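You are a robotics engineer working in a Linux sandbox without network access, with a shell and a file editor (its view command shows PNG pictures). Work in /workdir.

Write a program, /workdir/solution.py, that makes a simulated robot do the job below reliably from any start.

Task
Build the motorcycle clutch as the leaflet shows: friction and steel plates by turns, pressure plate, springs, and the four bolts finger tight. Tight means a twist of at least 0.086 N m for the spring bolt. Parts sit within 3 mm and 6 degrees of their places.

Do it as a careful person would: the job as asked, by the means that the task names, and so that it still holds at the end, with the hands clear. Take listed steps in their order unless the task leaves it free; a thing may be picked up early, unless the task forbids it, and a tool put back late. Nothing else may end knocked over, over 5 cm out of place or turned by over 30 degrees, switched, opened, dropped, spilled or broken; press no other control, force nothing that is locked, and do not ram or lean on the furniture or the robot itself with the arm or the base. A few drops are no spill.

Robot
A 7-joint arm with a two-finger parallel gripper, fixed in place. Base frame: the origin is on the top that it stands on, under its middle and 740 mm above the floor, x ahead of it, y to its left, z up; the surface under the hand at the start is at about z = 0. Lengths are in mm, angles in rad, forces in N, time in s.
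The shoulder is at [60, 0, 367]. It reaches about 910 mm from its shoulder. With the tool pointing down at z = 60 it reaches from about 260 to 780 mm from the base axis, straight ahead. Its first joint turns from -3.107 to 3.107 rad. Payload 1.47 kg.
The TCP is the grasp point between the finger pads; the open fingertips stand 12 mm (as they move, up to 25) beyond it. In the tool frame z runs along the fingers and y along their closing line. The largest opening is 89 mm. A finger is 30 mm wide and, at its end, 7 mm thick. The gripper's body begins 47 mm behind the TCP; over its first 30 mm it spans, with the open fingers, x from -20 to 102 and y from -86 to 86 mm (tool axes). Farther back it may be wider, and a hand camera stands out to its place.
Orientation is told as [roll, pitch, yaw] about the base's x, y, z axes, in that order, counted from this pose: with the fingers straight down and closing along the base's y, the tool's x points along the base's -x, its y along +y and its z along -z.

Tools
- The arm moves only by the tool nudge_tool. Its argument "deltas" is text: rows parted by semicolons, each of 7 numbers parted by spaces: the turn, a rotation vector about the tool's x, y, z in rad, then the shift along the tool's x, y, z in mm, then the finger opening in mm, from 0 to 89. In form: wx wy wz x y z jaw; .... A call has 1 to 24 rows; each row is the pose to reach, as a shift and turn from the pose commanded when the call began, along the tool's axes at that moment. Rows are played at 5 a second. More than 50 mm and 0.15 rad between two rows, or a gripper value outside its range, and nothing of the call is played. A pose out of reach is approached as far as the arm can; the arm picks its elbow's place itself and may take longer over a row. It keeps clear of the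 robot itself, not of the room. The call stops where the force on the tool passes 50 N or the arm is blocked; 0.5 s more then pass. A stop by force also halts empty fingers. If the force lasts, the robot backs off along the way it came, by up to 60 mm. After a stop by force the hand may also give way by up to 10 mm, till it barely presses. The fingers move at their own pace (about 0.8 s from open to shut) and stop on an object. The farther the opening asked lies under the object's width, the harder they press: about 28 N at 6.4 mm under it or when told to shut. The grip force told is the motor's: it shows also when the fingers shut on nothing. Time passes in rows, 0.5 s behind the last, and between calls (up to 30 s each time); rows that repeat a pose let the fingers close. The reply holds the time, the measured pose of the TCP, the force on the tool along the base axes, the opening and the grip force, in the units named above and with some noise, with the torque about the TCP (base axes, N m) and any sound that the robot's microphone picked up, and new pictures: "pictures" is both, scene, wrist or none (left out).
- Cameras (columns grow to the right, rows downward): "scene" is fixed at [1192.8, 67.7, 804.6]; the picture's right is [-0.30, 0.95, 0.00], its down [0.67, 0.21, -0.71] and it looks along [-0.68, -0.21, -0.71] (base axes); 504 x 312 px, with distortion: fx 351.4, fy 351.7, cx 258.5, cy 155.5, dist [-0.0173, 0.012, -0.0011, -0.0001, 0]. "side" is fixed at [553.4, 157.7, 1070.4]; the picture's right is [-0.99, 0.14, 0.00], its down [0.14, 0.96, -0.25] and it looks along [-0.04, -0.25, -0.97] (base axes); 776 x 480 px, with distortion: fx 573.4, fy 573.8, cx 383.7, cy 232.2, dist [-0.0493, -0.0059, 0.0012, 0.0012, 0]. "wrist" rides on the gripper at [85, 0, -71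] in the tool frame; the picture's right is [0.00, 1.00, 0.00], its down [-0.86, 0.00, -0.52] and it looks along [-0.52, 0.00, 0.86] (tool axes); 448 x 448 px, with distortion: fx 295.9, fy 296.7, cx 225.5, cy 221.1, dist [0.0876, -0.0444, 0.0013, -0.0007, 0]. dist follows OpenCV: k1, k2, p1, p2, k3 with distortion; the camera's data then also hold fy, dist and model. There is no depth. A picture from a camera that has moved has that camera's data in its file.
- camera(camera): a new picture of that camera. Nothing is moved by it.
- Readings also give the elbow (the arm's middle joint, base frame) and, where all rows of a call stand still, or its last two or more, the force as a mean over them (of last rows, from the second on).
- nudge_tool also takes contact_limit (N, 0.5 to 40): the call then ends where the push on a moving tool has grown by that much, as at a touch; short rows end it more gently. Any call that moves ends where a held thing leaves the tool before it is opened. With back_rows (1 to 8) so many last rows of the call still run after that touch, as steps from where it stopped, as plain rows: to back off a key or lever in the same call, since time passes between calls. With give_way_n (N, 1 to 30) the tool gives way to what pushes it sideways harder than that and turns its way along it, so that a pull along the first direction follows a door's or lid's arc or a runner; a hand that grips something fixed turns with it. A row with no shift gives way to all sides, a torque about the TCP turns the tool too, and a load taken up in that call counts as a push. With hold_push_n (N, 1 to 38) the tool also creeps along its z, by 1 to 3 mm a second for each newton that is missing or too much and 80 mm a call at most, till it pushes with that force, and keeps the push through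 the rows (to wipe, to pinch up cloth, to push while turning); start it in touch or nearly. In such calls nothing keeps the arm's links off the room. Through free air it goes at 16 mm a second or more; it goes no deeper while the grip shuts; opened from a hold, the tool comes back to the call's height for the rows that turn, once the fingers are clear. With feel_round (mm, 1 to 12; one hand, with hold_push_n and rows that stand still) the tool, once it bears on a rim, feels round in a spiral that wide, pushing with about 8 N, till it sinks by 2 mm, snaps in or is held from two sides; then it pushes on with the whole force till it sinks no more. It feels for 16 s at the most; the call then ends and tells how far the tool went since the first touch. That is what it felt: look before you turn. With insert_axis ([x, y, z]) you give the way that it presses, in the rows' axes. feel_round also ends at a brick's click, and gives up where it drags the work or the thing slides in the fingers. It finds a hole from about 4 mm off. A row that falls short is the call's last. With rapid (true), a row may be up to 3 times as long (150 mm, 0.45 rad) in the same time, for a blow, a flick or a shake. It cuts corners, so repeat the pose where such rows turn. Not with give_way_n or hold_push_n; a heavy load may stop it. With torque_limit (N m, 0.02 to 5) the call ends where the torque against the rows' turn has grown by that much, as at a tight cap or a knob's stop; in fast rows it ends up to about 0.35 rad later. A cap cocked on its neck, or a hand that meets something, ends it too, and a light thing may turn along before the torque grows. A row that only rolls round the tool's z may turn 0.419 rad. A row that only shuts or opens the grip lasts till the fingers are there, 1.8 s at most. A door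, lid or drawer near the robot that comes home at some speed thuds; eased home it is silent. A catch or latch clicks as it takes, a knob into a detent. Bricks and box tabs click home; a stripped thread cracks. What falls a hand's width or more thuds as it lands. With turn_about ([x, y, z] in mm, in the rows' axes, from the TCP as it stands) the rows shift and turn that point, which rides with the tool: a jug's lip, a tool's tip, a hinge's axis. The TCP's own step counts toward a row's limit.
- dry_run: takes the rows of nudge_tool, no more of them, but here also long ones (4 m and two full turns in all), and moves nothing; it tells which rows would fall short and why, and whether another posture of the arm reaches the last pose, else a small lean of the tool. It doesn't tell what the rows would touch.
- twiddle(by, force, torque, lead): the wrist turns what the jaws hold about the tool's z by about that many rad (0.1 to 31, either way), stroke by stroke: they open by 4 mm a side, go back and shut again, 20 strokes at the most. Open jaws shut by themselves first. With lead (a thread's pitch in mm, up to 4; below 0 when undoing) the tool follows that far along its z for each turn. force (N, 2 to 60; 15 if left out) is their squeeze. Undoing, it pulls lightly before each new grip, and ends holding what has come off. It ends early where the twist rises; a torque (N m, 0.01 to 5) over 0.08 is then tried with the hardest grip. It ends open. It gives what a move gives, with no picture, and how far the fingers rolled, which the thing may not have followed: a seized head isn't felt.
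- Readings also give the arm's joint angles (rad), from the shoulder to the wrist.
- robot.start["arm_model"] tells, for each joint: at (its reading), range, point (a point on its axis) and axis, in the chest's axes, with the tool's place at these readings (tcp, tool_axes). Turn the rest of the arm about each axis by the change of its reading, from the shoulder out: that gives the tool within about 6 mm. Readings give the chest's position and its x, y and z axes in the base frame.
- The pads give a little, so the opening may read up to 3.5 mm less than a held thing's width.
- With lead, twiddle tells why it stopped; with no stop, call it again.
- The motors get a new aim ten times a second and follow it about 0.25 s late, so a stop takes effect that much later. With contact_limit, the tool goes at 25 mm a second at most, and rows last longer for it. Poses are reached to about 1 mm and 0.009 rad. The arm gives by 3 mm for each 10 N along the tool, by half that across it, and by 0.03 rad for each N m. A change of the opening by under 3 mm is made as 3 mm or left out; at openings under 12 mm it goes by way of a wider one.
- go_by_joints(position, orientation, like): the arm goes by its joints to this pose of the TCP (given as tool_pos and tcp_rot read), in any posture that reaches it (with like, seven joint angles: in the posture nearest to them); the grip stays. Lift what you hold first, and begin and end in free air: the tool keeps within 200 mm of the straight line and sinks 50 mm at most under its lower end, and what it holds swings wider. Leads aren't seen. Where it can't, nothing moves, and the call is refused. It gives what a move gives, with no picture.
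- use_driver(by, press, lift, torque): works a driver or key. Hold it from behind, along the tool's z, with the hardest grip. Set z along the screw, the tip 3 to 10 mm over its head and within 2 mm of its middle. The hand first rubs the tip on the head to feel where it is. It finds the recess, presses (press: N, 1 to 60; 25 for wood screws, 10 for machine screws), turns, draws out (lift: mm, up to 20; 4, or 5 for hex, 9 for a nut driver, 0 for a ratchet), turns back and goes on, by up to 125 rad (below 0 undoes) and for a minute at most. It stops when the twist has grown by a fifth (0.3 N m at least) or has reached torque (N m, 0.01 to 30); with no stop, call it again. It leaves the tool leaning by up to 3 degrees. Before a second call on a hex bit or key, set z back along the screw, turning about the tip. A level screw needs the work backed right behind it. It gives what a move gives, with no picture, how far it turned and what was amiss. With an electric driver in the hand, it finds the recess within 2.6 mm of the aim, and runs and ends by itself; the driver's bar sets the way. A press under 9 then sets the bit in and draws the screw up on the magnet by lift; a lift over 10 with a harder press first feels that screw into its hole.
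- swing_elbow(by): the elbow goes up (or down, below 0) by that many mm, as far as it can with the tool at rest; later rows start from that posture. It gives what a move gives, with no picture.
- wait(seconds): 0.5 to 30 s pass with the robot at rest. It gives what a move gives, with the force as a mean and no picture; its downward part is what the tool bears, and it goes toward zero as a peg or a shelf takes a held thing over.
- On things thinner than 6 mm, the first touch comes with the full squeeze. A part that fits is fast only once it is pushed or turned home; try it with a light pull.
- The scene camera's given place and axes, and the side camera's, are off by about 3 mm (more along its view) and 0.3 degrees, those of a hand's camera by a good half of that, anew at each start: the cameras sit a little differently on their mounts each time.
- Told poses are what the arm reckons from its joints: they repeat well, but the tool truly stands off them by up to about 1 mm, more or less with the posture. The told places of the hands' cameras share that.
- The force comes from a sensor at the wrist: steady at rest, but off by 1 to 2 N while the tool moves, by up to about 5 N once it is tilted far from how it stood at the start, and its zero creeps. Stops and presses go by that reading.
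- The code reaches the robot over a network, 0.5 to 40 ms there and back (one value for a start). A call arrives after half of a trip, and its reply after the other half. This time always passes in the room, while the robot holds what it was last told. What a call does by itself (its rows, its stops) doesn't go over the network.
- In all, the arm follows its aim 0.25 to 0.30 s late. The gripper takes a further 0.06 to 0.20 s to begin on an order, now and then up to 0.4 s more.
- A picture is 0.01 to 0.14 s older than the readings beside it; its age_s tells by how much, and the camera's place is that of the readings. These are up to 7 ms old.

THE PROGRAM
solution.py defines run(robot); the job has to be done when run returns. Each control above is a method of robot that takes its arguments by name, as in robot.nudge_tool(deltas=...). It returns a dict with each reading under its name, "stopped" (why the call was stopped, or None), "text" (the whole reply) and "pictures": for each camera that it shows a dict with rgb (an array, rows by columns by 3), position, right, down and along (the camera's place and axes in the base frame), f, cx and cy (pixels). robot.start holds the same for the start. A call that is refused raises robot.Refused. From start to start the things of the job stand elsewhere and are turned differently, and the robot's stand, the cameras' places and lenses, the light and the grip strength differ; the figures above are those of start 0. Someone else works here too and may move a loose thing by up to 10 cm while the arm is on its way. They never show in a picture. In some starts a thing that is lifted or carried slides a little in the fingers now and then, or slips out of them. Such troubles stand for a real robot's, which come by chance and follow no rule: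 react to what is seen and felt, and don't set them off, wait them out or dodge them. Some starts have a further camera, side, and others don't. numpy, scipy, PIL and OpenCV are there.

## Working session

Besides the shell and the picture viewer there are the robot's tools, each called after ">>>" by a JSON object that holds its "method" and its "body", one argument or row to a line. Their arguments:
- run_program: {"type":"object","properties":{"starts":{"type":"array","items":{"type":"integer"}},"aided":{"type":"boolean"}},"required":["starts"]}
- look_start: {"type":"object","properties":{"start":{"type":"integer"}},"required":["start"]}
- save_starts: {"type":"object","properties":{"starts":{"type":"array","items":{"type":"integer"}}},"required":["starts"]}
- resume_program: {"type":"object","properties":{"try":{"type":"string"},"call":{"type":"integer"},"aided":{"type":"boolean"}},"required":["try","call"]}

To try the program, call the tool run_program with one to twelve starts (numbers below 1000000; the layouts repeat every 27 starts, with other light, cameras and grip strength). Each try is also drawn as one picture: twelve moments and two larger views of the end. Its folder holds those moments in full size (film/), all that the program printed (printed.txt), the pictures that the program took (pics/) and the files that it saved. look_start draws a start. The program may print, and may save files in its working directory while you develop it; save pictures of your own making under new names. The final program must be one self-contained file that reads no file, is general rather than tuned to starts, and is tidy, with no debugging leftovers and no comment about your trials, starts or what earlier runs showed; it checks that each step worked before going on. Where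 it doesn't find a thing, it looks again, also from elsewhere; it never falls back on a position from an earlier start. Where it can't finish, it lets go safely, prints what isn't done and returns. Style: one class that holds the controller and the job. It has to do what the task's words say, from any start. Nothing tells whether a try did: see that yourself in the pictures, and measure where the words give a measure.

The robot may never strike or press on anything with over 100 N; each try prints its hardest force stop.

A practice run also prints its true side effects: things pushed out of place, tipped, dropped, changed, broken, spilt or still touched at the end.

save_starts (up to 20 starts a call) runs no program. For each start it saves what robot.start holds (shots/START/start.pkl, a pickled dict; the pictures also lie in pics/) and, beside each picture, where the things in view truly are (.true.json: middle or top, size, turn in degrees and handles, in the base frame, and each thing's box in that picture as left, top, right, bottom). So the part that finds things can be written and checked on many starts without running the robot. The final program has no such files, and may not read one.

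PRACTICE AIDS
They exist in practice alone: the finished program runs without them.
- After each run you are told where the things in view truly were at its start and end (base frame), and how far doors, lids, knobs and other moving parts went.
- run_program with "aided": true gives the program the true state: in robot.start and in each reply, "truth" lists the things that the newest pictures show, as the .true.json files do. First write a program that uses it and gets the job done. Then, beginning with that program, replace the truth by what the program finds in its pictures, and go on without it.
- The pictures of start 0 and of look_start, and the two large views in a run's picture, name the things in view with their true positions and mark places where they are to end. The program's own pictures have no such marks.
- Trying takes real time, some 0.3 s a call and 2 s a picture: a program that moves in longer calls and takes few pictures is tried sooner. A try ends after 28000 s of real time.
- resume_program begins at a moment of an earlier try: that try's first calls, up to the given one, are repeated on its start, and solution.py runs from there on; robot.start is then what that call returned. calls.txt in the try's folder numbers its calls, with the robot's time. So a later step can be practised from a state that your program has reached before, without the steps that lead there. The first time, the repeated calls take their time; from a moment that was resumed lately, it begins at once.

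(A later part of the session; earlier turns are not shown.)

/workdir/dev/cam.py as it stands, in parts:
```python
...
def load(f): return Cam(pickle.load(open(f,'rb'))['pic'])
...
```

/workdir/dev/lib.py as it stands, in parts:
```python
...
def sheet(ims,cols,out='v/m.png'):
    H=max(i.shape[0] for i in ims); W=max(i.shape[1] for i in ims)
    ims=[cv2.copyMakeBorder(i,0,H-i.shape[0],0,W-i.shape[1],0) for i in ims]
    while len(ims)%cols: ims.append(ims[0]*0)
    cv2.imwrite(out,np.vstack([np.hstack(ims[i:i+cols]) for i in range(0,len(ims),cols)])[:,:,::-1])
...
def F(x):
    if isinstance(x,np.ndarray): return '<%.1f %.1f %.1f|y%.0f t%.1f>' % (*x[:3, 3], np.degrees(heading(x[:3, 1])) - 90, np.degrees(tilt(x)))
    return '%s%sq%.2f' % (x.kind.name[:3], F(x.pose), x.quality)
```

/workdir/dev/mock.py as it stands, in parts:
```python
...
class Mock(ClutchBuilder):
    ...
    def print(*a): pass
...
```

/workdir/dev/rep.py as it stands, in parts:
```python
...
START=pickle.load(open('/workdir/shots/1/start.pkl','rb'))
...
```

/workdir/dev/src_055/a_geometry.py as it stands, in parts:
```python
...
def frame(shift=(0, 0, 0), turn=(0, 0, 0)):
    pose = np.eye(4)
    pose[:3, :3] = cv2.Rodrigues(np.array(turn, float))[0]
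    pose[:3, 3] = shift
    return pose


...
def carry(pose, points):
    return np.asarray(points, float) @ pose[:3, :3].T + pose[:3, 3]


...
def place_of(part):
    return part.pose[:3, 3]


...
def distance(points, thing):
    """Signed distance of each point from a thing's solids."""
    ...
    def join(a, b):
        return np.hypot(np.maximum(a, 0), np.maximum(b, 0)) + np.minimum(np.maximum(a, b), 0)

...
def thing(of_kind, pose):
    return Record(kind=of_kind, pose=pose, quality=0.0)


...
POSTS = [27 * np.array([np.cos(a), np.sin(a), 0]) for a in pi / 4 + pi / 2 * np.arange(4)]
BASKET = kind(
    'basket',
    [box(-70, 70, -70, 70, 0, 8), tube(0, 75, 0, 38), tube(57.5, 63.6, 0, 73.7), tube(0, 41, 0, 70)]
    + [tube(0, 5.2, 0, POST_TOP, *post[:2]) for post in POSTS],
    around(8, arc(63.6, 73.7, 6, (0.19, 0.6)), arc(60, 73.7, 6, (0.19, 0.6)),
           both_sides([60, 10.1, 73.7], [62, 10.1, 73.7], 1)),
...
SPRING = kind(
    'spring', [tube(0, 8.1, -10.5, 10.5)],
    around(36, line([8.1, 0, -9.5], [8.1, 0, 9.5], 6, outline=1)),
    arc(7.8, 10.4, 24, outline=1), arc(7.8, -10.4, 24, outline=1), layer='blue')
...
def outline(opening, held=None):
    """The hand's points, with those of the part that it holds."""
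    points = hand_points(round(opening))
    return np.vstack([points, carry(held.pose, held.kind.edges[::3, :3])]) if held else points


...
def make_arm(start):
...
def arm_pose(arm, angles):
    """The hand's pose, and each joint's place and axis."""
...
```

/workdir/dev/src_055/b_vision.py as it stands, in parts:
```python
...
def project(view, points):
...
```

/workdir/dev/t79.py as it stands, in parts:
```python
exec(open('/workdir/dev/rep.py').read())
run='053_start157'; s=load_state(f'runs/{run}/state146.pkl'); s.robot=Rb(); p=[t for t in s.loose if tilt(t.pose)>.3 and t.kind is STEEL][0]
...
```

```bash
cd /workdir; python3 - <<'EOF'
import json,glob,numpy as np
calls=[l.split() for l in open('runs/055_start184/calls.txt')]
print(set(tuple(c[3:]) for c in calls))
nud=[c for c in calls if c[3]=='nudge_tool']
for f in sorted(glob.glob('runs/055_start184/pics/*_wrist.json')):
    n=int(f.split('/')[-1].split('_')[0]); d=json.load(open(f))
    if 330<n<560: print(n,np.round(d['position']).astype(int).tolist(),np.round(d['along'],2).tolist(),np.round(d['right'],2).tolist())
print(' '.join('%s:%s%s'%(c[0],c[1],c[3][0]) for c in calls if 700<float(c[1])<960))
print(len(calls),len(nud),sorted(glob.glob('runs/055_start184/pics/*_wrist.json'))[-1])
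EOF
```

```text
{('swing_elbow',), ('go_by_joints',), ('twiddle',), ('nudge_tool',)}
334 [784, 243, 122] [0.13, -0.52, -0.85] [0.99, 0.0, 0.16]
338 [595, 84, 208] [-0.52, -0.14, -0.84] [0.0, -0.99, 0.16]
340 [595, 85, 193] [-0.51, -0.14, -0.85] [-0.0, -0.99, 0.16]
350 [601, 18, 254] [-0.43, -0.0, -0.9] [0.0, -1.0, -0.0]
352 [194, 45, 272] [-0.0, -0.16, -0.99] [-1.0, -0.0, 0.0]
357 [304, -96, 108] [-0.67, 0.61, -0.42] [-0.67, -0.74, -0.0]
359 [291, -84, 78] [-0.67, 0.61, -0.42] [-0.68, -0.74, -0.0]
366 [280, -74, 73] [-0.68, 0.61, -0.42] [-0.67, -0.74, 0.0]
370 [593, 100, 166] [-0.64, -0.64, -0.42] [0.71, -0.7, -0.0]
372 [595, 102, 147] [-0.64, -0.65, -0.41] [0.71, -0.7, 0.01]
387 [589, 63, 265] [-0.37, -0.22, -0.9] [0.5, -0.86, 0.0]
390 [608, 155, 176] [-0.37, -0.21, -0.9] [0.5, -0.87, 0.0]
395 [466, 157, 175] [0.37, -0.22, -0.9] [0.5, 0.86, -0.0]
402 [532, 259, 103] [0.04, -0.86, -0.5] [1.0, 0.04, -0.0]
404 [533, 243, 73] [0.04, -0.86, -0.5] [1.0, 0.04, -0.0]
410 [535, 231, 66] [0.03, -0.86, -0.5] [1.0, 0.04, -0.0]
415 [457, -18, 245] [0.43, 0.2, -0.88] [0.42, -0.91, -0.01]
417 [457, -17, 227] [0.43, 0.2, -0.88] [0.42, -0.91, 0.0]
430 [555, 35, 240] [-0.37, -0.21, -0.9] [0.5, -0.87, -0.0]
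433 [534, 148, 178] [-0.37, -0.22, -0.9] [0.5, -0.86, -0.0]
437 [392, 147, 178] [0.37, -0.21, -0.9] [0.5, 0.87, 0.0]
444 [456, 199, 161] [0.05, -0.53, -0.85] [-1.0, -0.09, 0.0]
446 [460, 167, 145] [0.05, -0.53, -0.85] [-1.0, -0.09, 0.0]
453 [462, 146, 150] [0.05, -0.53, -0.85] [-1.0, -0.09, 0.0]
457 [652, -18, 171] [-0.83, 0.11, -0.55] [-0.13, -0.99, 0.0]
459 [652, -19, 153] [-0.82, 0.11, -0.56] [-0.13, -0.99, -0.0]
474 [603, -1, 240] [-0.43, -0.0, -0.9] [-0.0, -1.0, 0.0]
477 [495, 111, 183] [-0.43, 0.0, -0.9] [-0.0, -1.0, 0.0]
482 [371, 40, 183] [0.22, 0.37, -0.91] [-0.87, 0.5, -0.0]
489 [497, 130, 168] [-0.52, -0.12, -0.85] [0.26, -0.97, -0.02]
491 [498, 130, 131] [-0.52, -0.12, -0.85] [0.26, -0.97, -0.03]
498 [496, 130, 124] [-0.51, -0.12, -0.85] [0.26, -0.97, -0.02]
502 [576, 36, 227] [-0.51, 0.0, -0.86] [-0.0, -1.0, -0.0]
504 [576, 36, 210] [-0.51, 0.0, -0.86] [-0.0, -1.0, -0.0]
517 [565, 37, 239] [-0.43, -0.0, -0.9] [-0.0, -1.0, 0.0]
520 [666, 143, 189] [-0.43, -0.0, -0.9] [0.01, -1.0, 0.0]
524 [543, 71, 188] [0.21, 0.37, -0.9] [-0.87, 0.5, 0.0]
530 [610, 225, 174] [-0.15, -0.5, -0.85] [0.97, -0.26, -0.01]
532 [610, 226, 139] [-0.15, -0.5, -0.85] [0.97, -0.26, -0.01]
542 [608, 225, 128] [-0.14, -0.51, -0.85] [0.97, -0.26, -0.0]
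547 [589, 96, 226] [-0.36, -0.36, -0.86] [0.71, -0.71, -0.0]
549 [589, 96, 208] [-0.37, -0.36, -0.86] [0.71, -0.71, -0.0]
558 [566, 100, 240] [-0.22, -0.37, -0.9] [0.87, -0.5, -0.0]
466:700.8g 467:701.6n 468:703.8g 469:705.5n 470:706.2n 471:707.2n 472:710.3g 473:711.2n 474:712.0n 475:713.9n 476:716.2n 477:717.0n 478:721.6g 479:722.7n 480:723.4n 481:725.4n 482:726.1n 483:727.4n 484:728.1n 485:728.8n 486:729.5n 487:730.3n 488:731.0n 489:732.7n 490:734.4n 491:735.6n 492:736.3n 493:737.8n 494:738.9g 495:739.6n 496:740.3n 497:741.6n 498:742.4n 499:743.2n 500:746.5n 501:748.0n 502:749.1n 503:750.2n 504:751.0n 505:752.9n 506:754.3g 507:755.0n 508:757.4g 509:758.4n 510:759.9n 511:760.9n 512:761.7n 513:765.0g 514:765.9n 515:766.6n 516:773.5n 517:775.6n 518:776.4n 519:778.4g 520:779.8n 521:780.5n 522:782.5n 523:783.3n 524:784.6n 525:787.0n 526:788.9n 527:790.0n 528:790.7n 529:793.0n 530:795.4g 531:796.9g 532:798.0g 533:798.8n 534:799.9n 535:800.9g 536:801.7g 537:802.5n 538:833.2n 539:835.6g 540:837.5g 541:841.6g 542:843.3g 543:845.1n 544:845.9n 545:877.2n 546:878.0g 547:879.6n 548:880.9n 549:882.6n 550:883.5n 551:884.5n 552:885.8n 553:887.7n 554:889.9g 555:890.8n 556:891.5n 557:892.5n 558:893.3n 559:896.5g 560:897.5n 561:898.2n 562:901.7n 563:902.9g 564:903.8n 565:904.5n 566:905.6n 567:906.3n 568:909.6g 569:910.6n 570:911.3n 571:915.8n 572:916.7g 573:917.6n 574:918.4n 575:919.4n 576:920.1n 577:923.5g 578:924.4n 579:925.1n 580:928.6n 581:930.6n 582:931.3n 583:934.0g 584:934.9n 585:935.6n 586:937.6n 587:938.3n 588:939.6n 589:941.4n 590:943.1n 591:944.2n 592:944.9n 593:946.5n 594:947.7g 595:948.4n 596:949.1n 597:950.4n 598:951.2n 599:952.0n 600:953.7n 601:955.4n 602:956.6n 603:957.5n 604:959.6n
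861 720 runs/055_start184/pics/933_wrist.json
```

```bash
cd /workdir; python3 - <<'EOF'
import json,glob,numpy as np
for f in sorted(glob.glob('runs/055_start184/pics/*_wrist.json')):
    n=int(f.split('/')[-1].split('_')[0]); d=json.load(open(f))
    if 555<n<680: print(n,np.round(d['position']).astype(int).tolist(),np.round(d['along'],2).tolist(),np.round(d['right'],2).tolist())
EOF
ls runs/055_start184/pics | grep -v wrist
```

```text
558 [566, 100, 240] [-0.22, -0.37, -0.9] [0.87, -0.5, -0.0]
561 [562, 336, 188] [-0.22, -0.37, -0.9] [0.87, -0.5, -0.0]
566 [563, 192, 189] [-0.22, 0.37, -0.9] [-0.86, -0.5, 0.0]
573 [523, 309, 176] [-0.02, -0.35, -0.94] [-1.0, 0.05, -0.0]
575 [522, 282, 154] [-0.02, -0.35, -0.94] [-1.0, 0.06, 0.0]
580 [521, 262, 154] [-0.01, -0.35, -0.94] [-1.0, 0.05, -0.0]
588 [338, -88, 143] [0.87, 0.43, -0.26] [-0.48, 0.86, -0.18]
595 [300, -67, 159] [0.94, 0.33, -0.09] [-0.33, 0.94, -0.03]
604 [759, 80, 153] [0.36, -0.01, -0.93] [-0.05, -1.0, -0.0]
617 [649, 264, 186] [-0.43, -0.0, -0.9] [0.0, -1.0, 0.0]
622 [526, 336, 187] [0.22, -0.37, -0.9] [0.87, 0.5, 0.0]
626 [430, 323, 188] [0.21, -0.37, -0.9] [0.87, 0.5, -0.0]
631 [552, 252, 188] [-0.43, -0.0, -0.9] [0.0, -1.0, 0.0]
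635 [567, 210, 186] [-0.43, -0.0, -0.9] [0.0, -1.0, 0.0]
641 [444, 281, 186] [0.21, -0.37, -0.9] [0.87, 0.5, -0.0]
647 [557, 252, 175] [-0.44, -0.26, -0.86] [0.5, -0.87, 0.01]
649 [557, 253, 139] [-0.44, -0.26, -0.86] [0.5, -0.87, 0.01]
654 [558, 253, 130] [-0.44, -0.27, -0.86] [0.5, -0.87, 0.01]
658 [578, -1, 229] [-0.53, -0.0, -0.85] [0.0, -1.0, 0.0]
660 [578, -1, 211] [-0.53, -0.0, -0.85] [0.0, -1.0, 0.0]
668 [565, -1, 250] [-0.43, -0.0, -0.9] [0.0, -1.0, 0.0]
672 [576, -2, 226] [-0.51, 0.0, -0.86] [-0.0, -1.0, -0.0]
000_scene.json
000_scene.png
000_side.json
000_side.png
```

```bash
cd /workdir; cp solution.py dev/final_055.py; cat > solution.py <<'EOF'
def run(robot):
    s = robot.start
    print({k: s.get(k) for k in ('t', 'tool_pos', 'tcp_rot', 'joint angles', 'elbow', 'contact_force', 'stopped')})
    robot.camera(camera='scene')
    robot.camera(camera='side')
EOF
```

```text
(no output)
```

>>> {"method": "resume_program", "body": {
  "try": "055_start184",
  "call": 543
}}

```text
start 184: the program ran to its end; ended at 844 s after 2 calls; force stops 0; side effects: cl bolt1 is still touched; cl spring0 is still touched; picture: runs/056_start184/film.png
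truly, at the start (base frame, mm): friction plate middle [695.0, 157.0, 18.0], turned 180.0 degrees; steel plate middle [320.0, 160.0, 17.0], turned 175.0 degrees; friction plate middle [695.0, -3.0, 18.0], turned 180.0 degrees; steel plate middle [325.0, -3.0, 17.0], turned 180.0 degrees; friction plate middle [850.0, 157.0, 18.0], turned 180.0 degrees; steel plate middle [170.0, 157.0, 17.0], turned 180.0 degrees; friction plate middle [850.0, -3.0, 18.0], turned 180.0 degrees; pressure plate middle [192.0, 5.0, 18.0], turned -177.0 degrees; clutch spring middle [586.0, 142.0, 17.0], turned 7.0 degrees; clutch spring middle [538.0, 116.0, 8.0], turned 4.0 degrees; clutch spring middle [464.0, 107.0, 8.0], turned 4.0 degrees; clutch spring middle [413.0, 110.0, 11.0], turned -65.0 degrees; spring bolt middle [662.0, 248.0, 11.0], turned 61.0 degrees; spring bolt middle [520.0, 249.0, 9.0], turned -92.0 degrees; spring bolt middle [485.0, 209.0, 14.0], turned 180.0 degrees; spring bolt middle [416.0, 255.0, 11.0], turned 119.0 degrees
truly, at the end (base frame, mm): spring bolt middle [662.0, 248.0, 11.0], turned 61.0 degrees; spring bolt middle [772.0, 78.0, 24.0], turned -8.0 degrees; spring bolt middle [485.0, 209.0, 14.0], turned 180.0 degrees; spring bolt middle [416.0, 255.0, 11.0], turned 119.0 degrees
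{'t': 844.3, 'tool_pos': [762.1, 79.8, 41.3], 'tcp_rot': [0.002, 0.907, 3.089], 'joint angles': [0.297, 1.169, -0.117, 1.662, 0.312, -0.578, 0.01], 'elbow': [339.1, 78.9, 433.1], 'contact_force': [-0.6, 3.1, 3.4], 'stopped': None}
```

```bash
cd /workdir; cp solution.py dev/probe.py; cp dev/final_055.py solution.py; md5sum solution.py; ls runs | tail -2
```

```text
9895fac157f48d21037b2c885c56cdc7  solution.py
055_start194
056_start184
```

```bash
cd /workdir; md5sum solution.py dev/final_055.py; ls runs/056_start184 runs/056_start184/pics; tail -3 runs/056_start184/calls.txt
```

```text
9895fac157f48d21037b2c885c56cdc7  solution.py
9895fac157f48d21037b2c885c56cdc7  dev/final_055.py
runs/056_start184:
calls.txt
film
film.png
pics
printed.txt
solution.py

runs/056_start184/pics:
598_scene.json
598_scene.png
599_side.json
599_side.png
543 844.3 s nudge_tool
544 844.3 s camera
545 844.4 s camera
```

View /workdir/runs/056_start184/film.png

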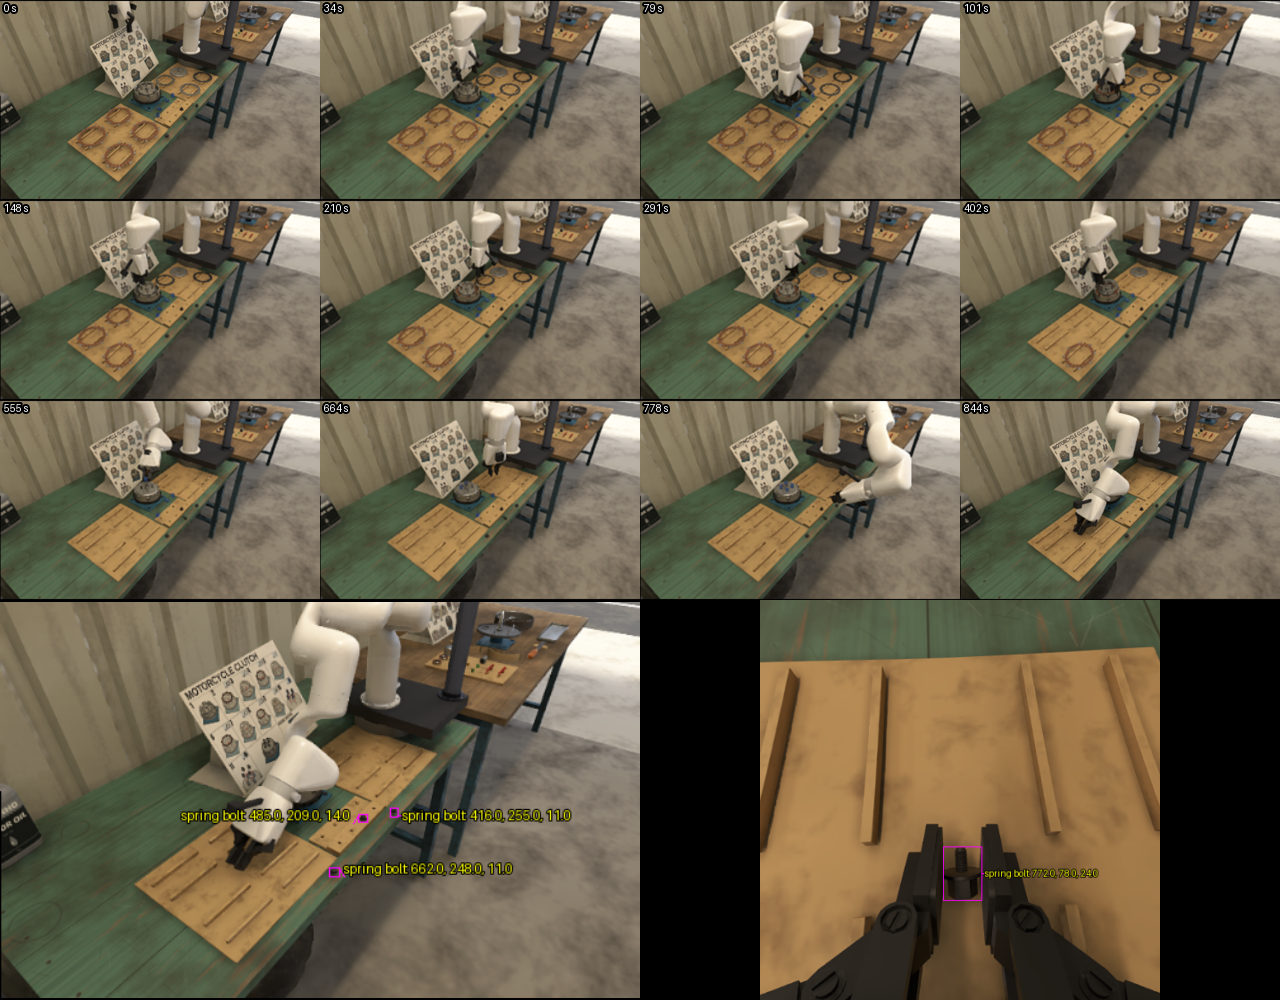

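```bash
cd /workdir; cat > dev/t80.py <<'EOF'
exec(open('/workdir/dev/rep.py').read())
arm=make_arm(START); print(arm.at, arm.points, arm.axes, arm.limits, sep='\n')
q=np.array([0.297, 1.169, -0.117, 1.662, 0.312, -0.578, 0.01])
pose,P,A=arm_pose(arm,q); print(F(pose)); print(P); print(A)
B=thing(BASKET,frame([510,17,0])); S=[thing(SPRING,B.pose@frame(p+86.5*Z)) for p in POSTS]
for i,p in enumerate(P): print(i,[round(float(distance(p,t)),1) for t in [B]+S])
print('hand',distance(carry(pose,outline(19)),B).min(),[distance(carry(pose,outline(19)),t).min() for t in S])
print('in tool frame',carry(inv(pose),P[4:]), carry(inv(pose),[place_of(t)+10*Z for t in S]))
ims=[]
for cam,n in (('scene',598),('side',599)):
    d=json.load(open(f'runs/056_start184/pics/{n}_{cam}.json')); im=cv2.imread(f'runs/056_start184/pics/{n}_{cam}.png')[:,:,::-1].copy()
    c=frame(d['position']); c[:3,:3]=np.c_[d['right'],d['down'],d['along']]
    v=Record(pose=c,lens=d['dist'],focal=np.array([d['f'],d['fy']]),centre=np.array([d['cx'],d['cy']]))
    sc=4; im=cv2.resize(im,None,fx=sc,fy=sc,interpolation=cv2.INTER_CUBIC)
    for i,p in enumerate(P):
        u=tuple(np.int32(project(v,p)*sc)); cv2.circle(im,u,4,(255,0,0),-1); cv2.putText(im,str(i),u,0,.7,(255,255,0),2)
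    for u in project(v,carry(pose,outline(19)))*sc: cv2.circle(im,tuple(np.int32(u)),1,(0,255,0),-1)
    for t in S: cv2.circle(im,tuple(np.int32(project(v,place_of(t)+10*Z)*sc)),4,(0,0,255),-1)
    cc=project(v,[580,50,150])*sc; ims.append(cv2.getRectSubPix(im,(760,760),tuple(cc.tolist())))
sheet(ims,2)
EOF
python3 dev/t80.py
```

```text
[-0.94 -0.1   0.05  2.26  0.01  0.98  2.25]
[[  60.     0.   367. ]
 [  60.     0.   367. ]
 [  42.9   23.3  658.6]
 [  75.9  -17.3  663.8]
 [ 282.2 -272.   537.8]
 [ 282.2 -272.   537.8]
 [ 330.  -331.   440.7]]
[[ 0.    0.    1.  ]
 [ 0.81  0.59  0.  ]
 [-0.06  0.08  1.  ]
 [ 0.78  0.63 -0.  ]
 [ 0.52 -0.65 -0.56]
 [ 0.78  0.63  0.  ]
 [-0.    0.   -1.  ]]
[[-3.05 -2.02 -3.05 -0.05 -3.05 -1.66 -3.05]
 [ 3.05  2.06  3.05  3.16  3.05  3.11  3.05]]
<762.1 80.6 41.6|y-183 t52.1>
[[ 60.     0.   367.  ]
 [ 60.     0.   367.  ]
 [317.87  78.9  481.64]
 [339.23  78.98 433.6 ]
 [520.92  92.1  133.39]
 [520.92  92.1  133.39]
 [644.06  86.62 133.62]]
[[ 0.    0.    1.  ]
 [-0.29  0.96  0.  ]
 [ 0.88  0.27  0.39]
 [-0.25  0.96 -0.11]
 [ 0.32 -0.02 -0.95]
 [ 0.05  1.   -0.01]
 [ 0.79 -0.04 -0.61]]
0 [485.4, 535.4, 502.9, 501.7, 534.2]
1 [485.4, 535.4, 502.9, 501.7, 534.2]
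2 [421.8, 437.0, 420.6, 425.9, 442.2]
3 [369.5, 384.8, 368.3, 374.4, 390.7]
4 [60.9, 60.6, 66.3, 97.8, 93.8]
5 [60.9, 60.6, 66.3, 97.8, 93.8]
6 [106.0, 123.1, 157.5, 172.8, 141.9]
hand 54.43351281582013 [np.float64(56.44577692823472), np.float64(79.76769230133775), np.float64(93.61608800991874), np.float64(73.76439980402151)]
in tool frame [[ -76.06    0.94 -246.87]
 [ -76.06    0.94 -246.87]
 [  -0.09    0.07 -149.8 ]] [[ -98.37   56.45 -215.46]
 [-121.82   58.41 -245.53]
 [-120.62   96.55 -243.98]
 [ -97.17   94.58 -213.91]]
```

View /workdir/v/m.png

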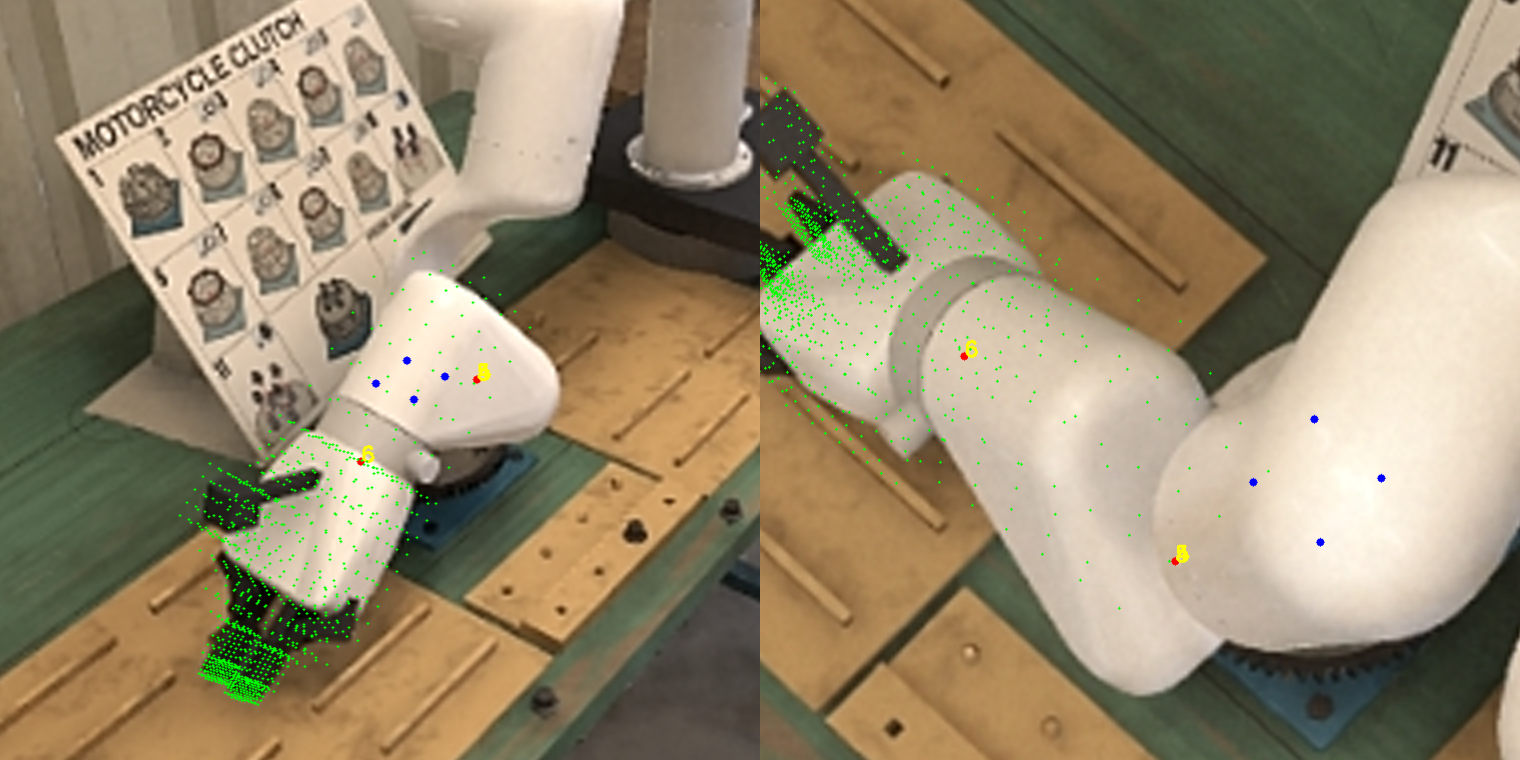

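```bash
cd /workdir; cat dev/mock.py; head -30 dev/mockA.txt | cut -c1-200; nproc; ls runs | tr '\n' ' ' | tail -c 1500
```

```text
exec(open('/workdir/dev/lib.py').read())
import sys,traceback
W=[w for w in pickle.load(open('/workdir/dev/worlds.pkl','rb')) if len(w['parts'])==16]
START=pickle.load(open('/workdir/shots/1/start.pkl','rb'))
def track(part,view,slack,others=()):
    p=thing(part.kind,part.pose); p.quality=.6; return p
class Rb:
    start=START
    class Refused(Exception): pass
M=np.diag([-1,1,1,1.]); MY=np.diag([1,-1,1,1.])
class Mock(ClutchBuilder):
    def __init__(s,seed):
        super().__init__(Rb()); g=s.g=np.random.default_rng(seed); s.msgs=[]; s.expect=0; s.n=0
        uv=np.array([(-510,-117),(-510,-17),(540,133),(-460,-217),(-460,-167),(-410,-217),(-407,-269),(-510,-67),(-540,83)][g.integers(9)],float)
        if g.random()<.4: uv[0]*=-1
        if g.random()<.3: uv+=g.uniform(-20,20,2)
        yaw=np.round((heading(-uv)+g.uniform(-.2,.2))/(pi/4))*pi/4
        s.B=inv(frame([*uv,0],Z*yaw)); s.desc='stand %s'%uv.round()
        a,b,c=(W[g.integers(len(W))] for _ in range(3)); s.L=c['leaflet']
        parts=[p for p in a['parts'] if KINDS[p[0]] in PLATES]+[(k,M@p@MY if m else p) for m in [g.random()<.5] for k,p in b['parts'] if KINDS[k] in SMALL]
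        s.world=[thing(KINDS[k],s.B@p) for k,p in parts]
        for t in s.world:
            t.quality=.5
            if t.kind in SMALL and abs(t.pose[2,2])<.75: t.pose=frame(place_of(t))@spin(Z*g.uniform(0,6.3)*(g.random()<.3))@frame(-place_of(t))@t.pose
        for _ in range(2):
            t=s.world[g.integers(16)]; d=np.r_[g.uniform(-70,70,2),0]; new=thing(t.kind,frame(d)@t.pose); u,v,_z=carry(inv(s.B),place_of(new))
            pts=carry(new.pose,new.kind.edges[:,:3])
            if t.kind in SMALL and v<245 and gaps(pts,without(s.world,t)+[thing(BASKET,s.B),thing(RACKS,s.B)]).min()>3 and abs(gaps(pts,[thing(GROUND,s.B)]).min())<2.5: t.pose=new.pose
        s.valid=all(distance(np.r_[place_of(t)[:2],85],s.stand)>(30 if t.kind is PRESSURE else 18) for t in s.world)
    def call(s,control,**k):
        s.n+=1; stopped=None
        if control=='nudge_tool':
            start=s.hand
            for row in k['deltas'].split(';'):
                r=np.array(row.split(),float); goal=moved(start,np.r_[r[3:6],r[:3]]); q=s.angles.copy()
                for _ in range(30):
                    pose,pts,ax=arm_pose(s.arm,q); e=np.r_[(goal-pose)[:3,3]/300,cv2.Rodrigues(goal[:3,:3]@pose[:3,:3].T)[0].ravel()]
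                    if norm(e)<1e-4: break
                    J=np.c_[np.cross(ax,pose[:3,3]-pts)/300,ax]; q=np.clip(q+np.linalg.solve(J@J.T+1e-3*np.eye(7),J@e),*s.arm.limits)
                s.angles,s.hand=q,(goal if norm(e)<3e-3 else pose)
            s.width=r[6] or s.expect
        if control=='go_by_joints':
            s.angles=np.array(k['like']); s.hand=arm_pose(s.arm,s.angles)[0]
        return dict(stopped='x' if control=='twiddle' else None,torque=[0,0,0],**{'fingers rolled':30})
    def look(s): return Record(pose=s.hand@frame(CAMERA),hand=s.hand)
    def prepare(s):
        s.fixed,s.basket=[s.stand],None
        s.glide(frame(Z*max(0,400-s.hand[2,3]))@s.hand); s.look_at(X*520,560,0,yaws=[pi]); s.look_at(s.B[:3,3],520,0)
        s.basket,s.bench=thing(BASKET,s.B),thing(GROUND,s.B); s.leaflet=thing(LEAFLET,s.B@frame(-120*Y)); s.fixed+=[s.basket,s.leaflet,thing(WALL,s.B)]
        a=heading(s.B[:3,1]); s.look_at(carry(s.B,-170*Y),520,0,yaws=[a,a+pi]); s.leaflet.pose=s.B@s.L
        spot=s.B[:3,3]+60*Z; az=heading(spot-s.arm.points[0]); s.set_opening(0)
        s.travel(grasp_pose(carry(s.B,POSTS[0]+POST_TOP*Z),carry(spin(Z*az),-Y),Z,0*Z,0,-8,0)); s.move(frame(35*Z)@s.hand); s.set_opening(89); k=0
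        for turn,lean,range_ in ((0,0.5,260),(0,0.05,180),(1.4,0.1,195),(2.6,0,210),(-1.4,0.1,195),(-2.6,0,210)):
            pose=view_pose(spot,range_,az+pi+turn,lean)
            if s.posture(pose) is not None and s.clearance(pose,89,s.fixed)>4: s.travel(pose); k+=1
        if k<4: s.msgs.append('only %d calibration views'%k)
        s.racks=thing(RACKS,s.B); s.fixed.append(s.racks); s.ready=True; s.start_afresh()
        for spot in carry(s.B,[(-260,60,18),(260,60,18)]): s.look_at(spot,400,0)
        for spot in carry(s.B,[(-110,180,14),(110,180,14)]): s.look_at(spot,300,0)
        s.loose=list(s.world)
    def search_for(s,k,least): pass
    def inspect(s,part,least):
        spot,small=place_of(part),part.kind in SMALL; part.quality=SHELVED; s.cur=part
        views=[s.look_at(spot,190 if small else 260,.45 if small else .2)]
        if small or tilt(part.pose)>.06 or spot[2]>25: s.look_at(spot,190 if small else 260,.45,views)
        part.quality=.5; return part
    def pick(s,part,plan):
        s.expect=plan.width; super().pick(part,plan)
    def measure_held(s,view,play=4): return thing(s.held.kind,s.hand@s.held.pose)
    def sight_basket(s,view,*o): return s.basket.pose
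    def lay(s,depth=22):
        p=s.hand@s.held.pose; k=s.held.kind
        if k is BOLT: p=frame([*p[:2,3],BOARD+9.3])@leaning(BOLT_LEAN,heading(p[:3,2]))
        elif k is SPRING: p=frame([*p[:2,3],BOARD+10.5]) if abs(p[2,2])>.85 else frame([*p[:2,3],BOARD+8.1])@leaning(pi/2,heading(p[:3,2]))
        else: p=frame([*p[:2,3],19 if k in RINGS else 25],Z*heading(p[:3,0]))
        s.glide(frame(-Z*5)@s.hand); s.loose.append(thing(k,p)); s.release()
    def sight_fitted(s,step):
        seat=s.basket.pose@step.seat; s.look_at(seat[:3,3],170 if step.kind in SMALL else 210,.5)
        return thing(step.kind,frame(Z*6*(step.kind is BOLT and not s.pending.tight))@seat)
    def tighten(s,bolt): s.run_down(bolt); s.set_opening(24); s.release()
    def attempt(s,action):
        try: action()
        except (Setback,Rb.Refused) as t:
            tb=[f.name for f in traceback.extract_tb(t.__traceback__)][1:]; c=getattr(s,'cur',None)
            s.msgs.append('%d %s [%s] %s'%(len(s.fitted),t,'>'.join(tb[1:]),c and F(inv(s.B)@c.pose))); s.setbacks+=1; s.balks+=1
print_=print
if __name__=='__main__' and len(sys.argv)>2:
    def print(*a): pass
    for seed in range(int(sys.argv[1]),int(sys.argv[2])):
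        t=time.time(); b=Mock(seed)
        if not b.valid: continue
        try: b.build()
        except Exception: b.msgs.append('CRASH '+traceback.format_exc()[-600:])
        out=[m for i,m in enumerate(b.msgs) if m not in b.msgs[:i]]
        print_(seed,b.desc,'OK' if not b.todo else 'FAILED',len(b.fitted),'%ds'%(time.time()-t),*['\n     '+m for m in out],flush=True)
2 stand [510. -67.] OK 16 29s
3 stand [510. -67.] OK 16 213s
4 stand [-407. -269.] OK 16 27s
5 stand [-407. -269.] OK 16 44s
6 stand [ 460. -167.] OK 16 50s
7 stand [-540.   83.] OK 16 49s
8 stand [-407. -269.] OK 16 35s
9 stand [ 460. -217.] OK 16 36s
10 stand [ 407. -269.] OK 16 121s
11 stand [-510.  -17.] OK 16 105s
13 stand [-540.   83.] OK 16 78s
14 stand [510. -17.] OK 16 37s
15 stand [-540.   83.] OK 16 25s
17 stand [ 407. -269.] OK 16 90s
18 stand [-557.  102.] OK 16 27s
19 stand [-428. -225.] OK 16 18s
20 stand [-539.   79.] OK 16 90s
21 stand [540. 133.] OK 16 31s
22 stand [ 413. -271.] OK 16 33s
23 stand [-525. -111.] OK 16 52s
24 stand [-460. -217.] OK 16 22s
25 stand [ 455. -187.] OK 16 38s
26 stand [519. -54.] OK 16 25s
27 stand [ 503. -100.] FAILED 6 254s 
     4 there is no way to take the friction plate [fetch] <339.5 -20.0 18.3|y0 t0.1> 
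     6 there is no way to take the friction plate [fetch] <339.5 -20.0 18.3|y0 t0.1>
29 stand [-540.   83.] OK 16 61s
30 stand [-506. -106.] OK 16 66s
31 stand [ 460. -167.] FAILED 6 197s 
     4 there is no way to take the friction plate [fetch] <339.0 -19.3 18.4|y0 t0.2> 
2
 039_start73 039_start74 039_start75 039_start76 039_start77 039_start78 039_start79 039_start80 039_start82 039_start83 039_start84 039_start85 040_start101 040_start103 040_start104 040_start107 040_start109 040_start112 040_start75 040_start76 040_start77 040_start86 040_start91 040_start92 041_start112 041_start113 041_start114 041_start115 041_start116 041_start117 041_start118 041_start119 041_start120 041_start86 041_start91 041_start92 042_start113 042_start121 042_start122 042_start123 042_start124 042_start125 042_start126 042_start127 042_start128 042_start129 042_start130 042_start86 043_start122 043_start131 043_start132 043_start133 043_start134 043_start135 043_start136 043_start137 043_start138 043_start139 043_start140 043_start141 044_start142 044_start143 044_start144 044_start145 044_start146 044_start147 044_start148 044_start149 044_start150 044_start151 044_start152 044_start153 045_start143 045_start154 045_start155 045_start156 045_start157 045_start158 045_start159 045_start160 045_start161 045_start162 045_start163 045_start170 046_start171 046_start172 046_start173 046_start174 046_start175 046_start176 046_start177 046_start178 046_start179 046_start180 046_start181 046_start182 047_start178 048_start178 049_start178 050_start155 051_start178 052_start155 053_start157 054_start157 055_start183 055_start184 055_start185 055_start186 055_start187 055_start188 055_start189 055_start190 055_start191 055_start192 055_start193 055_start194 056_start184 
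```

```bash
cd /workdir; grep -h "REFUSED" runs/04*/log.txt runs/05*/log.txt | sed 's/^ *[0-9]* *[0-9]* *//' | cut -c1-260 | sed 's/[0-9.]\+/N/g' | sort | uniq -c | sort -rn | head; grep -l "blocked" runs/0*/log.txt runs/0*/printed.txt | tr '\n' ' '; grep -h "blocked" runs/0[3-5]*/log.txt runs/0[3-5]*/printed.txt | cut -c1-200 | head -20
```

```text
     55 REFUSED go_by_joints it found no way there; nothing moved
runs/036_start47/log.txt runs/036_start47/printed.txt runs/055_start184/printed.txt  215  1355    * go_by_joints the arm was blocked (upper arm on something outside); the co [210.1, 66.8, 267.3] F [0.5, -0.2, -0.5] w 88.3 {'the upper arm leant on something, up to 47 N': '', 'hardest 
 215  1355  search_for RAISED Setback('a move fell short: the arm was blocked (upper arm on something outside); the commanded pose is now the measured one')
 215  1355  PRINT Setback: a move fell short: the arm was blocked (upper arm on something outside); the commanded pose is now the measured one.
 260  1719    * go_by_joints the arm was blocked (upper arm on something outside); the co [216.6, 75.3, 267.8] F [0.2, -0.3, -0.4] w 88.3 {'the upper arm leant on something, up to 51 N': '', 'hardest 
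 260  1719  search_for RAISED Setback('a move fell short: the arm was blocked (upper arm on something outside); the commanded pose is now the measured one')
 260  1719  PRINT Setback: a move fell short: the arm was blocked (upper arm on something outside); the commanded pose is now the measured one.
 305  2093    * go_by_joints the arm was blocked (upper arm on something outside); the co [214.4, 71.0, 261.5] F [0.0, -0.6, -0.2] w 88.3 {'the upper arm leant on something, up to 88 N': '', 'hardest 
 305  2093  search_for RAISED Setback('a move fell short: the arm was blocked (upper arm on something outside); the commanded pose is now the measured one')
 305  2093  PRINT Setback: a move fell short: the arm was blocked (upper arm on something outside); the commanded pose is now the measured one.
 350  2456    * go_by_joints the arm was blocked (upper arm on something outside); the co [214.0, 70.6, 260.3] F [0.5, -0.8, -0.8] w 88.3 {'the upper arm leant on something, up to 114 N': '', 'hardest
 350  2456  search_for RAISED Setback('a move fell short: the arm was blocked (upper arm on something outside); the commanded pose is now the measured one')
 350  2456  PRINT Setback: a move fell short: the arm was blocked (upper arm on something outside); the commanded pose is now the measured one.
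 395  2828    * go_by_joints the arm was blocked (upper arm on something outside); the co [217.0, 74.2, 267.3] F [-0.1, -0.7, -0.5] w 88.3 {'the upper arm leant on something, up to 68 N': '', 'hardest
 395  2828  search_for RAISED Setback('a move fell short: the arm was blocked (upper arm on something outside); the commanded pose is now the measured one')
 395  2828  PRINT Setback: a move fell short: the arm was blocked (upper arm on something outside); the commanded pose is now the measured one.
 440  3192    * go_by_joints the arm was blocked (upper arm on something outside); the co [208.3, 66.5, 267.3] F [-0.1, -0.2, -1.0] w 88.3 {'the upper arm leant on something, up to 47 N': '', 'hardest
 440  3192  search_for RAISED Setback('a move fell short: the arm was blocked (upper arm on something outside); the commanded pose is now the measured one')
 440  3192  PRINT Setback: a move fell short: the arm was blocked (upper arm on something outside); the commanded pose is now the measured one.
Setback: a move fell short: the arm was blocked (upper arm o
Setback: a move fell short: the arm was blocked (upper arm o
```

```bash
cd /workdir; grep -B1 -A1 "upper arm on" runs/036_start47/log.txt | cut -c1-420 | head -12; grep -n "POSTURE" runs/036_start47/log.txt | head -5; ls runs/036_start47 | grep state | tr '\n' ' '; grep -h -c "POSTURE" runs/04[3-5]*/log.txt | tr '\n' ' '; grep -h "POSTURE" runs/04[3-5]*/log.txt | head
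```

```text
 170   996  ===== friction plate 4
 215  1355    * go_by_joints the arm was blocked (upper arm on something outside); the co [210.1, 66.8, 267.3] F [0.5, -0.2, -0.5] w 88.3 {'the upper arm leant on something, up to 47 N': '', 'hardest press of base, trunk or arm so far': '46 N'}
 215  1355  search_for RAISED Setback('a move fell short: the arm was blocked (upper arm on something outside); the commanded pose is now the measured one')
 215  1355  PRINT Setback: a move fell short: the arm was blocked (upper arm on something outside); the commanded pose is now the measured one.
 215  1355  ===== friction plate 4
 260  1719    * go_by_joints the arm was blocked (upper arm on something outside); the co [216.6, 75.3, 267.8] F [0.2, -0.3, -0.4] w 88.3 {'the upper arm leant on something, up to 51 N': '', 'hardest press of base, trunk or arm so far': '50 N'}
 260  1719  search_for RAISED Setback('a move fell short: the arm was blocked (upper arm on something outside); the commanded pose is now the measured one')
 260  1719  PRINT Setback: a move fell short: the arm was blocked (upper arm on something outside); the commanded pose is now the measured one.
 260  1719  ===== friction plate 4
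 305  2093    * go_by_joints the arm was blocked (upper arm on something outside); the co [214.4, 71.0, 261.5] F [0.0, -0.6, -0.2] w 88.3 {'the upper arm leant on something, up to 88 N': '', 'hardest press of base, trunk or arm so far': '88 N'}
 305  2093  search_for RAISED Setback('a move fell short: the arm was blocked (upper arm on something outside); the commanded pose is now the measured one')
 305  2093  PRINT Setback: a move fell short: the arm was blocked (upper arm on something outside); the commanded pose is now the measured one.
state0.pkl state11.pkl state155.pkl state161.pkl state170.pkl state18.pkl state215.pkl state260.pkl state29.pkl state305.pkl state34.pkl state350.pkl state395.pkl state50.pkl state56.pkl state83.pkl 1 0 1 0 0 0 0 0 0 0 0 0 0 0 1 1 0 1 1 0 0 0 1 1 0 1 3 0 0 0 0 0 0 1 0 0  244   358    POSTURE [0.53, 0.38, -0.06, 2.04, -0.32, 0.9, 0.71] [0.525, 0.71, -0.098, 1.539, -0.328, 0.833, -0.042]
 217   301    POSTURE [-0.3, 0.28, -0.0, 2.21, -0.0, 0.66, 0.49] [0.328, 0.063, -0.154, 2.492, 0.021, 0.602, 0.119]
 223   322    POSTURE [0.05, 0.03, -0.0, 2.55, -0.02, 0.56, 0.84] [0.386, 0.028, -0.339, 2.55, -0.002, 0.564, 0.826]
 525   877    POSTURE [-0.53, 0.03, 0.0, 2.55, 0.0, 0.46, -0.0] [-0.204, 0.024, -0.321, 2.559, 0.017, 0.456, -0.014]
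 251   366    POSTURE [-0.16, 0.36, -0.05, 2.06, -0.25, 0.88, 0.76] [-0.152, 0.651, -0.093, 1.604, -0.253, 0.904, 0.155]
  73   128    POSTURE [0.14, 0.22, -0.0, 2.3, -0.01, 0.61, 0.14] [0.246, 0.424, -0.007, 1.976, 0.0, 0.738, 0.841]
   9    16    POSTURE [-1.17, 0.0, 0.0, 1.8, 0.0, 1.1, -2.06] [-0.717, 0.003, -0.454, 1.794, 0.002, 1.107, -2.056]
 122   185    POSTURE [0.13, 0.22, 0.0, 2.3, 0.02, 0.61, 0.12] [0.093, 0.48, 0.035, 1.873, -0.016, 0.787, -0.4]
 244   355    POSTURE [-0.15, 0.37, -0.05, 2.04, -0.25, 0.9, 0.77] [-0.182, 0.763, -0.079, 1.431, -0.257, 0.899, -0.093]
 197   285    POSTURE [0.82, -0.01, -0.02, 2.53, -0.43, 0.75, 2.18] [0.414, -0.016, 0.393, 2.534, -0.422, 0.752, 2.183]
```

```bash
cd /workdir; cat > solution.py <<'EOF'
import pickle
def run(robot):
    s = robot.start
    print(s['text'][:900])
    out = []
    def shot(r):
        out.append(dict(q=r['joint angles'], pics={c: robot.camera(camera=c)['pictures'][c] for c in ('scene', 'side')}))
    shot(s)
    r = robot.nudge_tool(deltas='0 0 0 20 0 -15 0; 0 0 0 40 0 -30 0; 0 0 0 70 0 -55 0; 0 0 0 100 0 -80 0')
    for p, o in (([650, 150, 200], [0, 0, 3.14]), ([500, 300, 200], [0, 0, 2.0]), ([400, 200, 160], [0.7, 0, 3.14]), ([420, -100, 330], [0, 0, 3.14])):
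        try:
            shot(robot.go_by_joints(position=p, orientation=o))
        except robot.Refused as e:
            print('refused', e)
    pickle.dump(out, open('arm.pkl', 'wb'))
EOF
```

```text
(no output)
```

>>> {"method": "resume_program", "body": {
  "try": "055_start184",
  "call": 543
}}

```text
start 184: the program ran to its end; ended at 854 s after 15 calls; force stops 0; side effects: cl bolt1 is still touched; picture: runs/057_start184/film.png
truly, at the start (base frame, mm): friction plate middle [695.0, 157.0, 18.0], turned 180.0 degrees; steel plate middle [320.0, 160.0, 17.0], turned 175.0 degrees; friction plate middle [695.0, -3.0, 18.0], turned 180.0 degrees; steel plate middle [325.0, -3.0, 17.0], turned 180.0 degrees; friction plate middle [850.0, 157.0, 18.0], turned 180.0 degrees; steel plate middle [170.0, 157.0, 17.0], turned 180.0 degrees; friction plate middle [850.0, -3.0, 18.0], turned 180.0 degrees; pressure plate middle [192.0, 5.0, 18.0], turned -177.0 degrees; clutch spring middle [586.0, 142.0, 17.0], turned 7.0 degrees; clutch spring middle [538.0, 116.0, 8.0], turned 4.0 degrees; clutch spring middle [464.0, 107.0, 8.0], turned 4.0 degrees; clutch spring middle [413.0, 110.0, 11.0], turned -65.0 degrees; spring bolt middle [662.0, 248.0, 11.0], turned 61.0 degrees; spring bolt middle [520.0, 249.0, 9.0], turned -92.0 degrees; spring bolt middle [485.0, 209.0, 14.0], turned 180.0 degrees; spring bolt middle [416.0, 255.0, 11.0], turned 119.0 degrees
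truly, at the end (base frame, mm): friction plate middle [510.0, 17.0, 51.0], turned 90.0 degrees; friction plate middle [509.0, 16.0, 55.0], turned 90.0 degrees; friction plate middle [510.0, 16.0, 65.0], turned 90.0 degrees; steel plate middle [509.0, 16.0, 63.0], turned 90.0 degrees; friction plate middle [510.0, 16.0, 60.0], turned -90.0 degrees; pressure plate middle [510.0, 17.0, 78.0], turned -90.0 degrees; clutch spring middle [530.0, 36.0, 87.0], turned -26.0 degrees; clutch spring middle [491.0, -3.0, 87.0], turned -28.0 degrees; clutch spring middle [529.0, -3.0, 87.0], turned 83.0 degrees; clutch spring middle [491.0, 36.0, 87.0], turned -74.0 degrees; spring bolt middle [662.0, 248.0, 11.0], turned 61.0 degrees; spring bolt middle [412.0, -100.0, 312.0], turned -167.0 degrees; spring bolt middle [485.0, 209.0, 14.0], turned 180.0 degrees; spring bolt middle [416.0, 255.0, 11.0], turned 119.0 degrees; leaflet middle [392.0, -223.0, 133.0], turned -170.0 degrees
t: 844.3
tool_pos: [762.1, 79.8, 41.3]
tcp_rot: [0.002, 0.907, 3.089]
contact_force: [-0.6, 3.1, 3.4]
torque: [-0.24, 0.36, -0.38]
gripper_width: 18.9
grip_force: 27.8
joint angles: [0.297, 1.169, -0.117, 1.662, 0.312, -0.578, 0.01]
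elbow: [339.1, 78.9, 433.1]
joints allow a turn about the tool's z of: [5.061, -5.411]
the forearm leant on something, up to 10 N
chest position: [-0.0, 0.2, 367.1]
chest axes: [[1.0, 0.0, 0.0001], [0.0, 1.0, 0.0], [-0.0001, 0.0, 1.0]]
```

```bash
cd /workdir; cp dev/final_055.py solution.py; md5sum solution.py; ls runs | tail -1
```

```text
9895fac157f48d21037b2c885c56cdc7  solution.py
057_start184
```

```bash
cd /workdir; grep -l "leant\|hardest press" runs/0*/log.txt | tr '\n' ' '; echo; grep -h "leant\|hardest press" runs/0[34][7-9]*/log.txt runs/04*/log.txt runs/05*/log.txt | cut -c1-300 | head; cat > dev/t81.py <<'EOF'
exec(open('/workdir/dev/rep.py').read())
arm=make_arm(START); D=pickle.load(open('runs/057_start184/arm.pkl','rb')); ims=[]
def spheres(q):
    _,joints,axes=arm_pose(arm,q)
    forearm = joints[4] - np.linspace(0, 340, 7)[:, None] * axes[4]
    return np.vstack([joints[[2, 3, 6]], forearm, forearm[:3] - 60 * axes[5], forearm[0] + 25 * axes[5]]),joints
for e in D:
  for cam in ('scene','side'):
    d=e['pics'][cam]; im=d['rgb'].copy(); P,J=spheres(np.array(e['q']))
    c=frame(d['position']); c[:3,:3]=np.c_[d['right'],d['down'],d['along']]
    v=Record(pose=c,lens=d['dist'],focal=np.array([d['f'],d['fy']]),centre=np.array([d['cx'],d['cy']]))
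    sc=2.2 if cam=='scene' else 1.1; im=cv2.resize(im,None,fx=sc,fy=sc,interpolation=cv2.INTER_CUBIC); M=np.zeros(im.shape[:2],np.uint8)
    for p in P:
        cv2.circle(M,tuple(np.int32(project(v,p)*sc)),int(55*d['f']*sc/((p-c[:3,3])@c[:3,2])),1,-1)
    cv2.drawContours(im,cv2.findContours(M,cv2.RETR_LIST,cv2.CHAIN_APPROX_NONE)[0],-1,(255,0,0),1)
    cc=project(v,(J[4]*3+J[3])/4)*sc; ims.append(cv2.getRectSubPix(im,(400,400),tuple(np.clip(cc,200,[im.shape[1]-200,im.shape[0]-200]).tolist())))
sheet(ims[::2]+ims[1::2],len(D))
EOF
python3 dev/t81.py
```

```text
runs/036_start47/log.txt 
```

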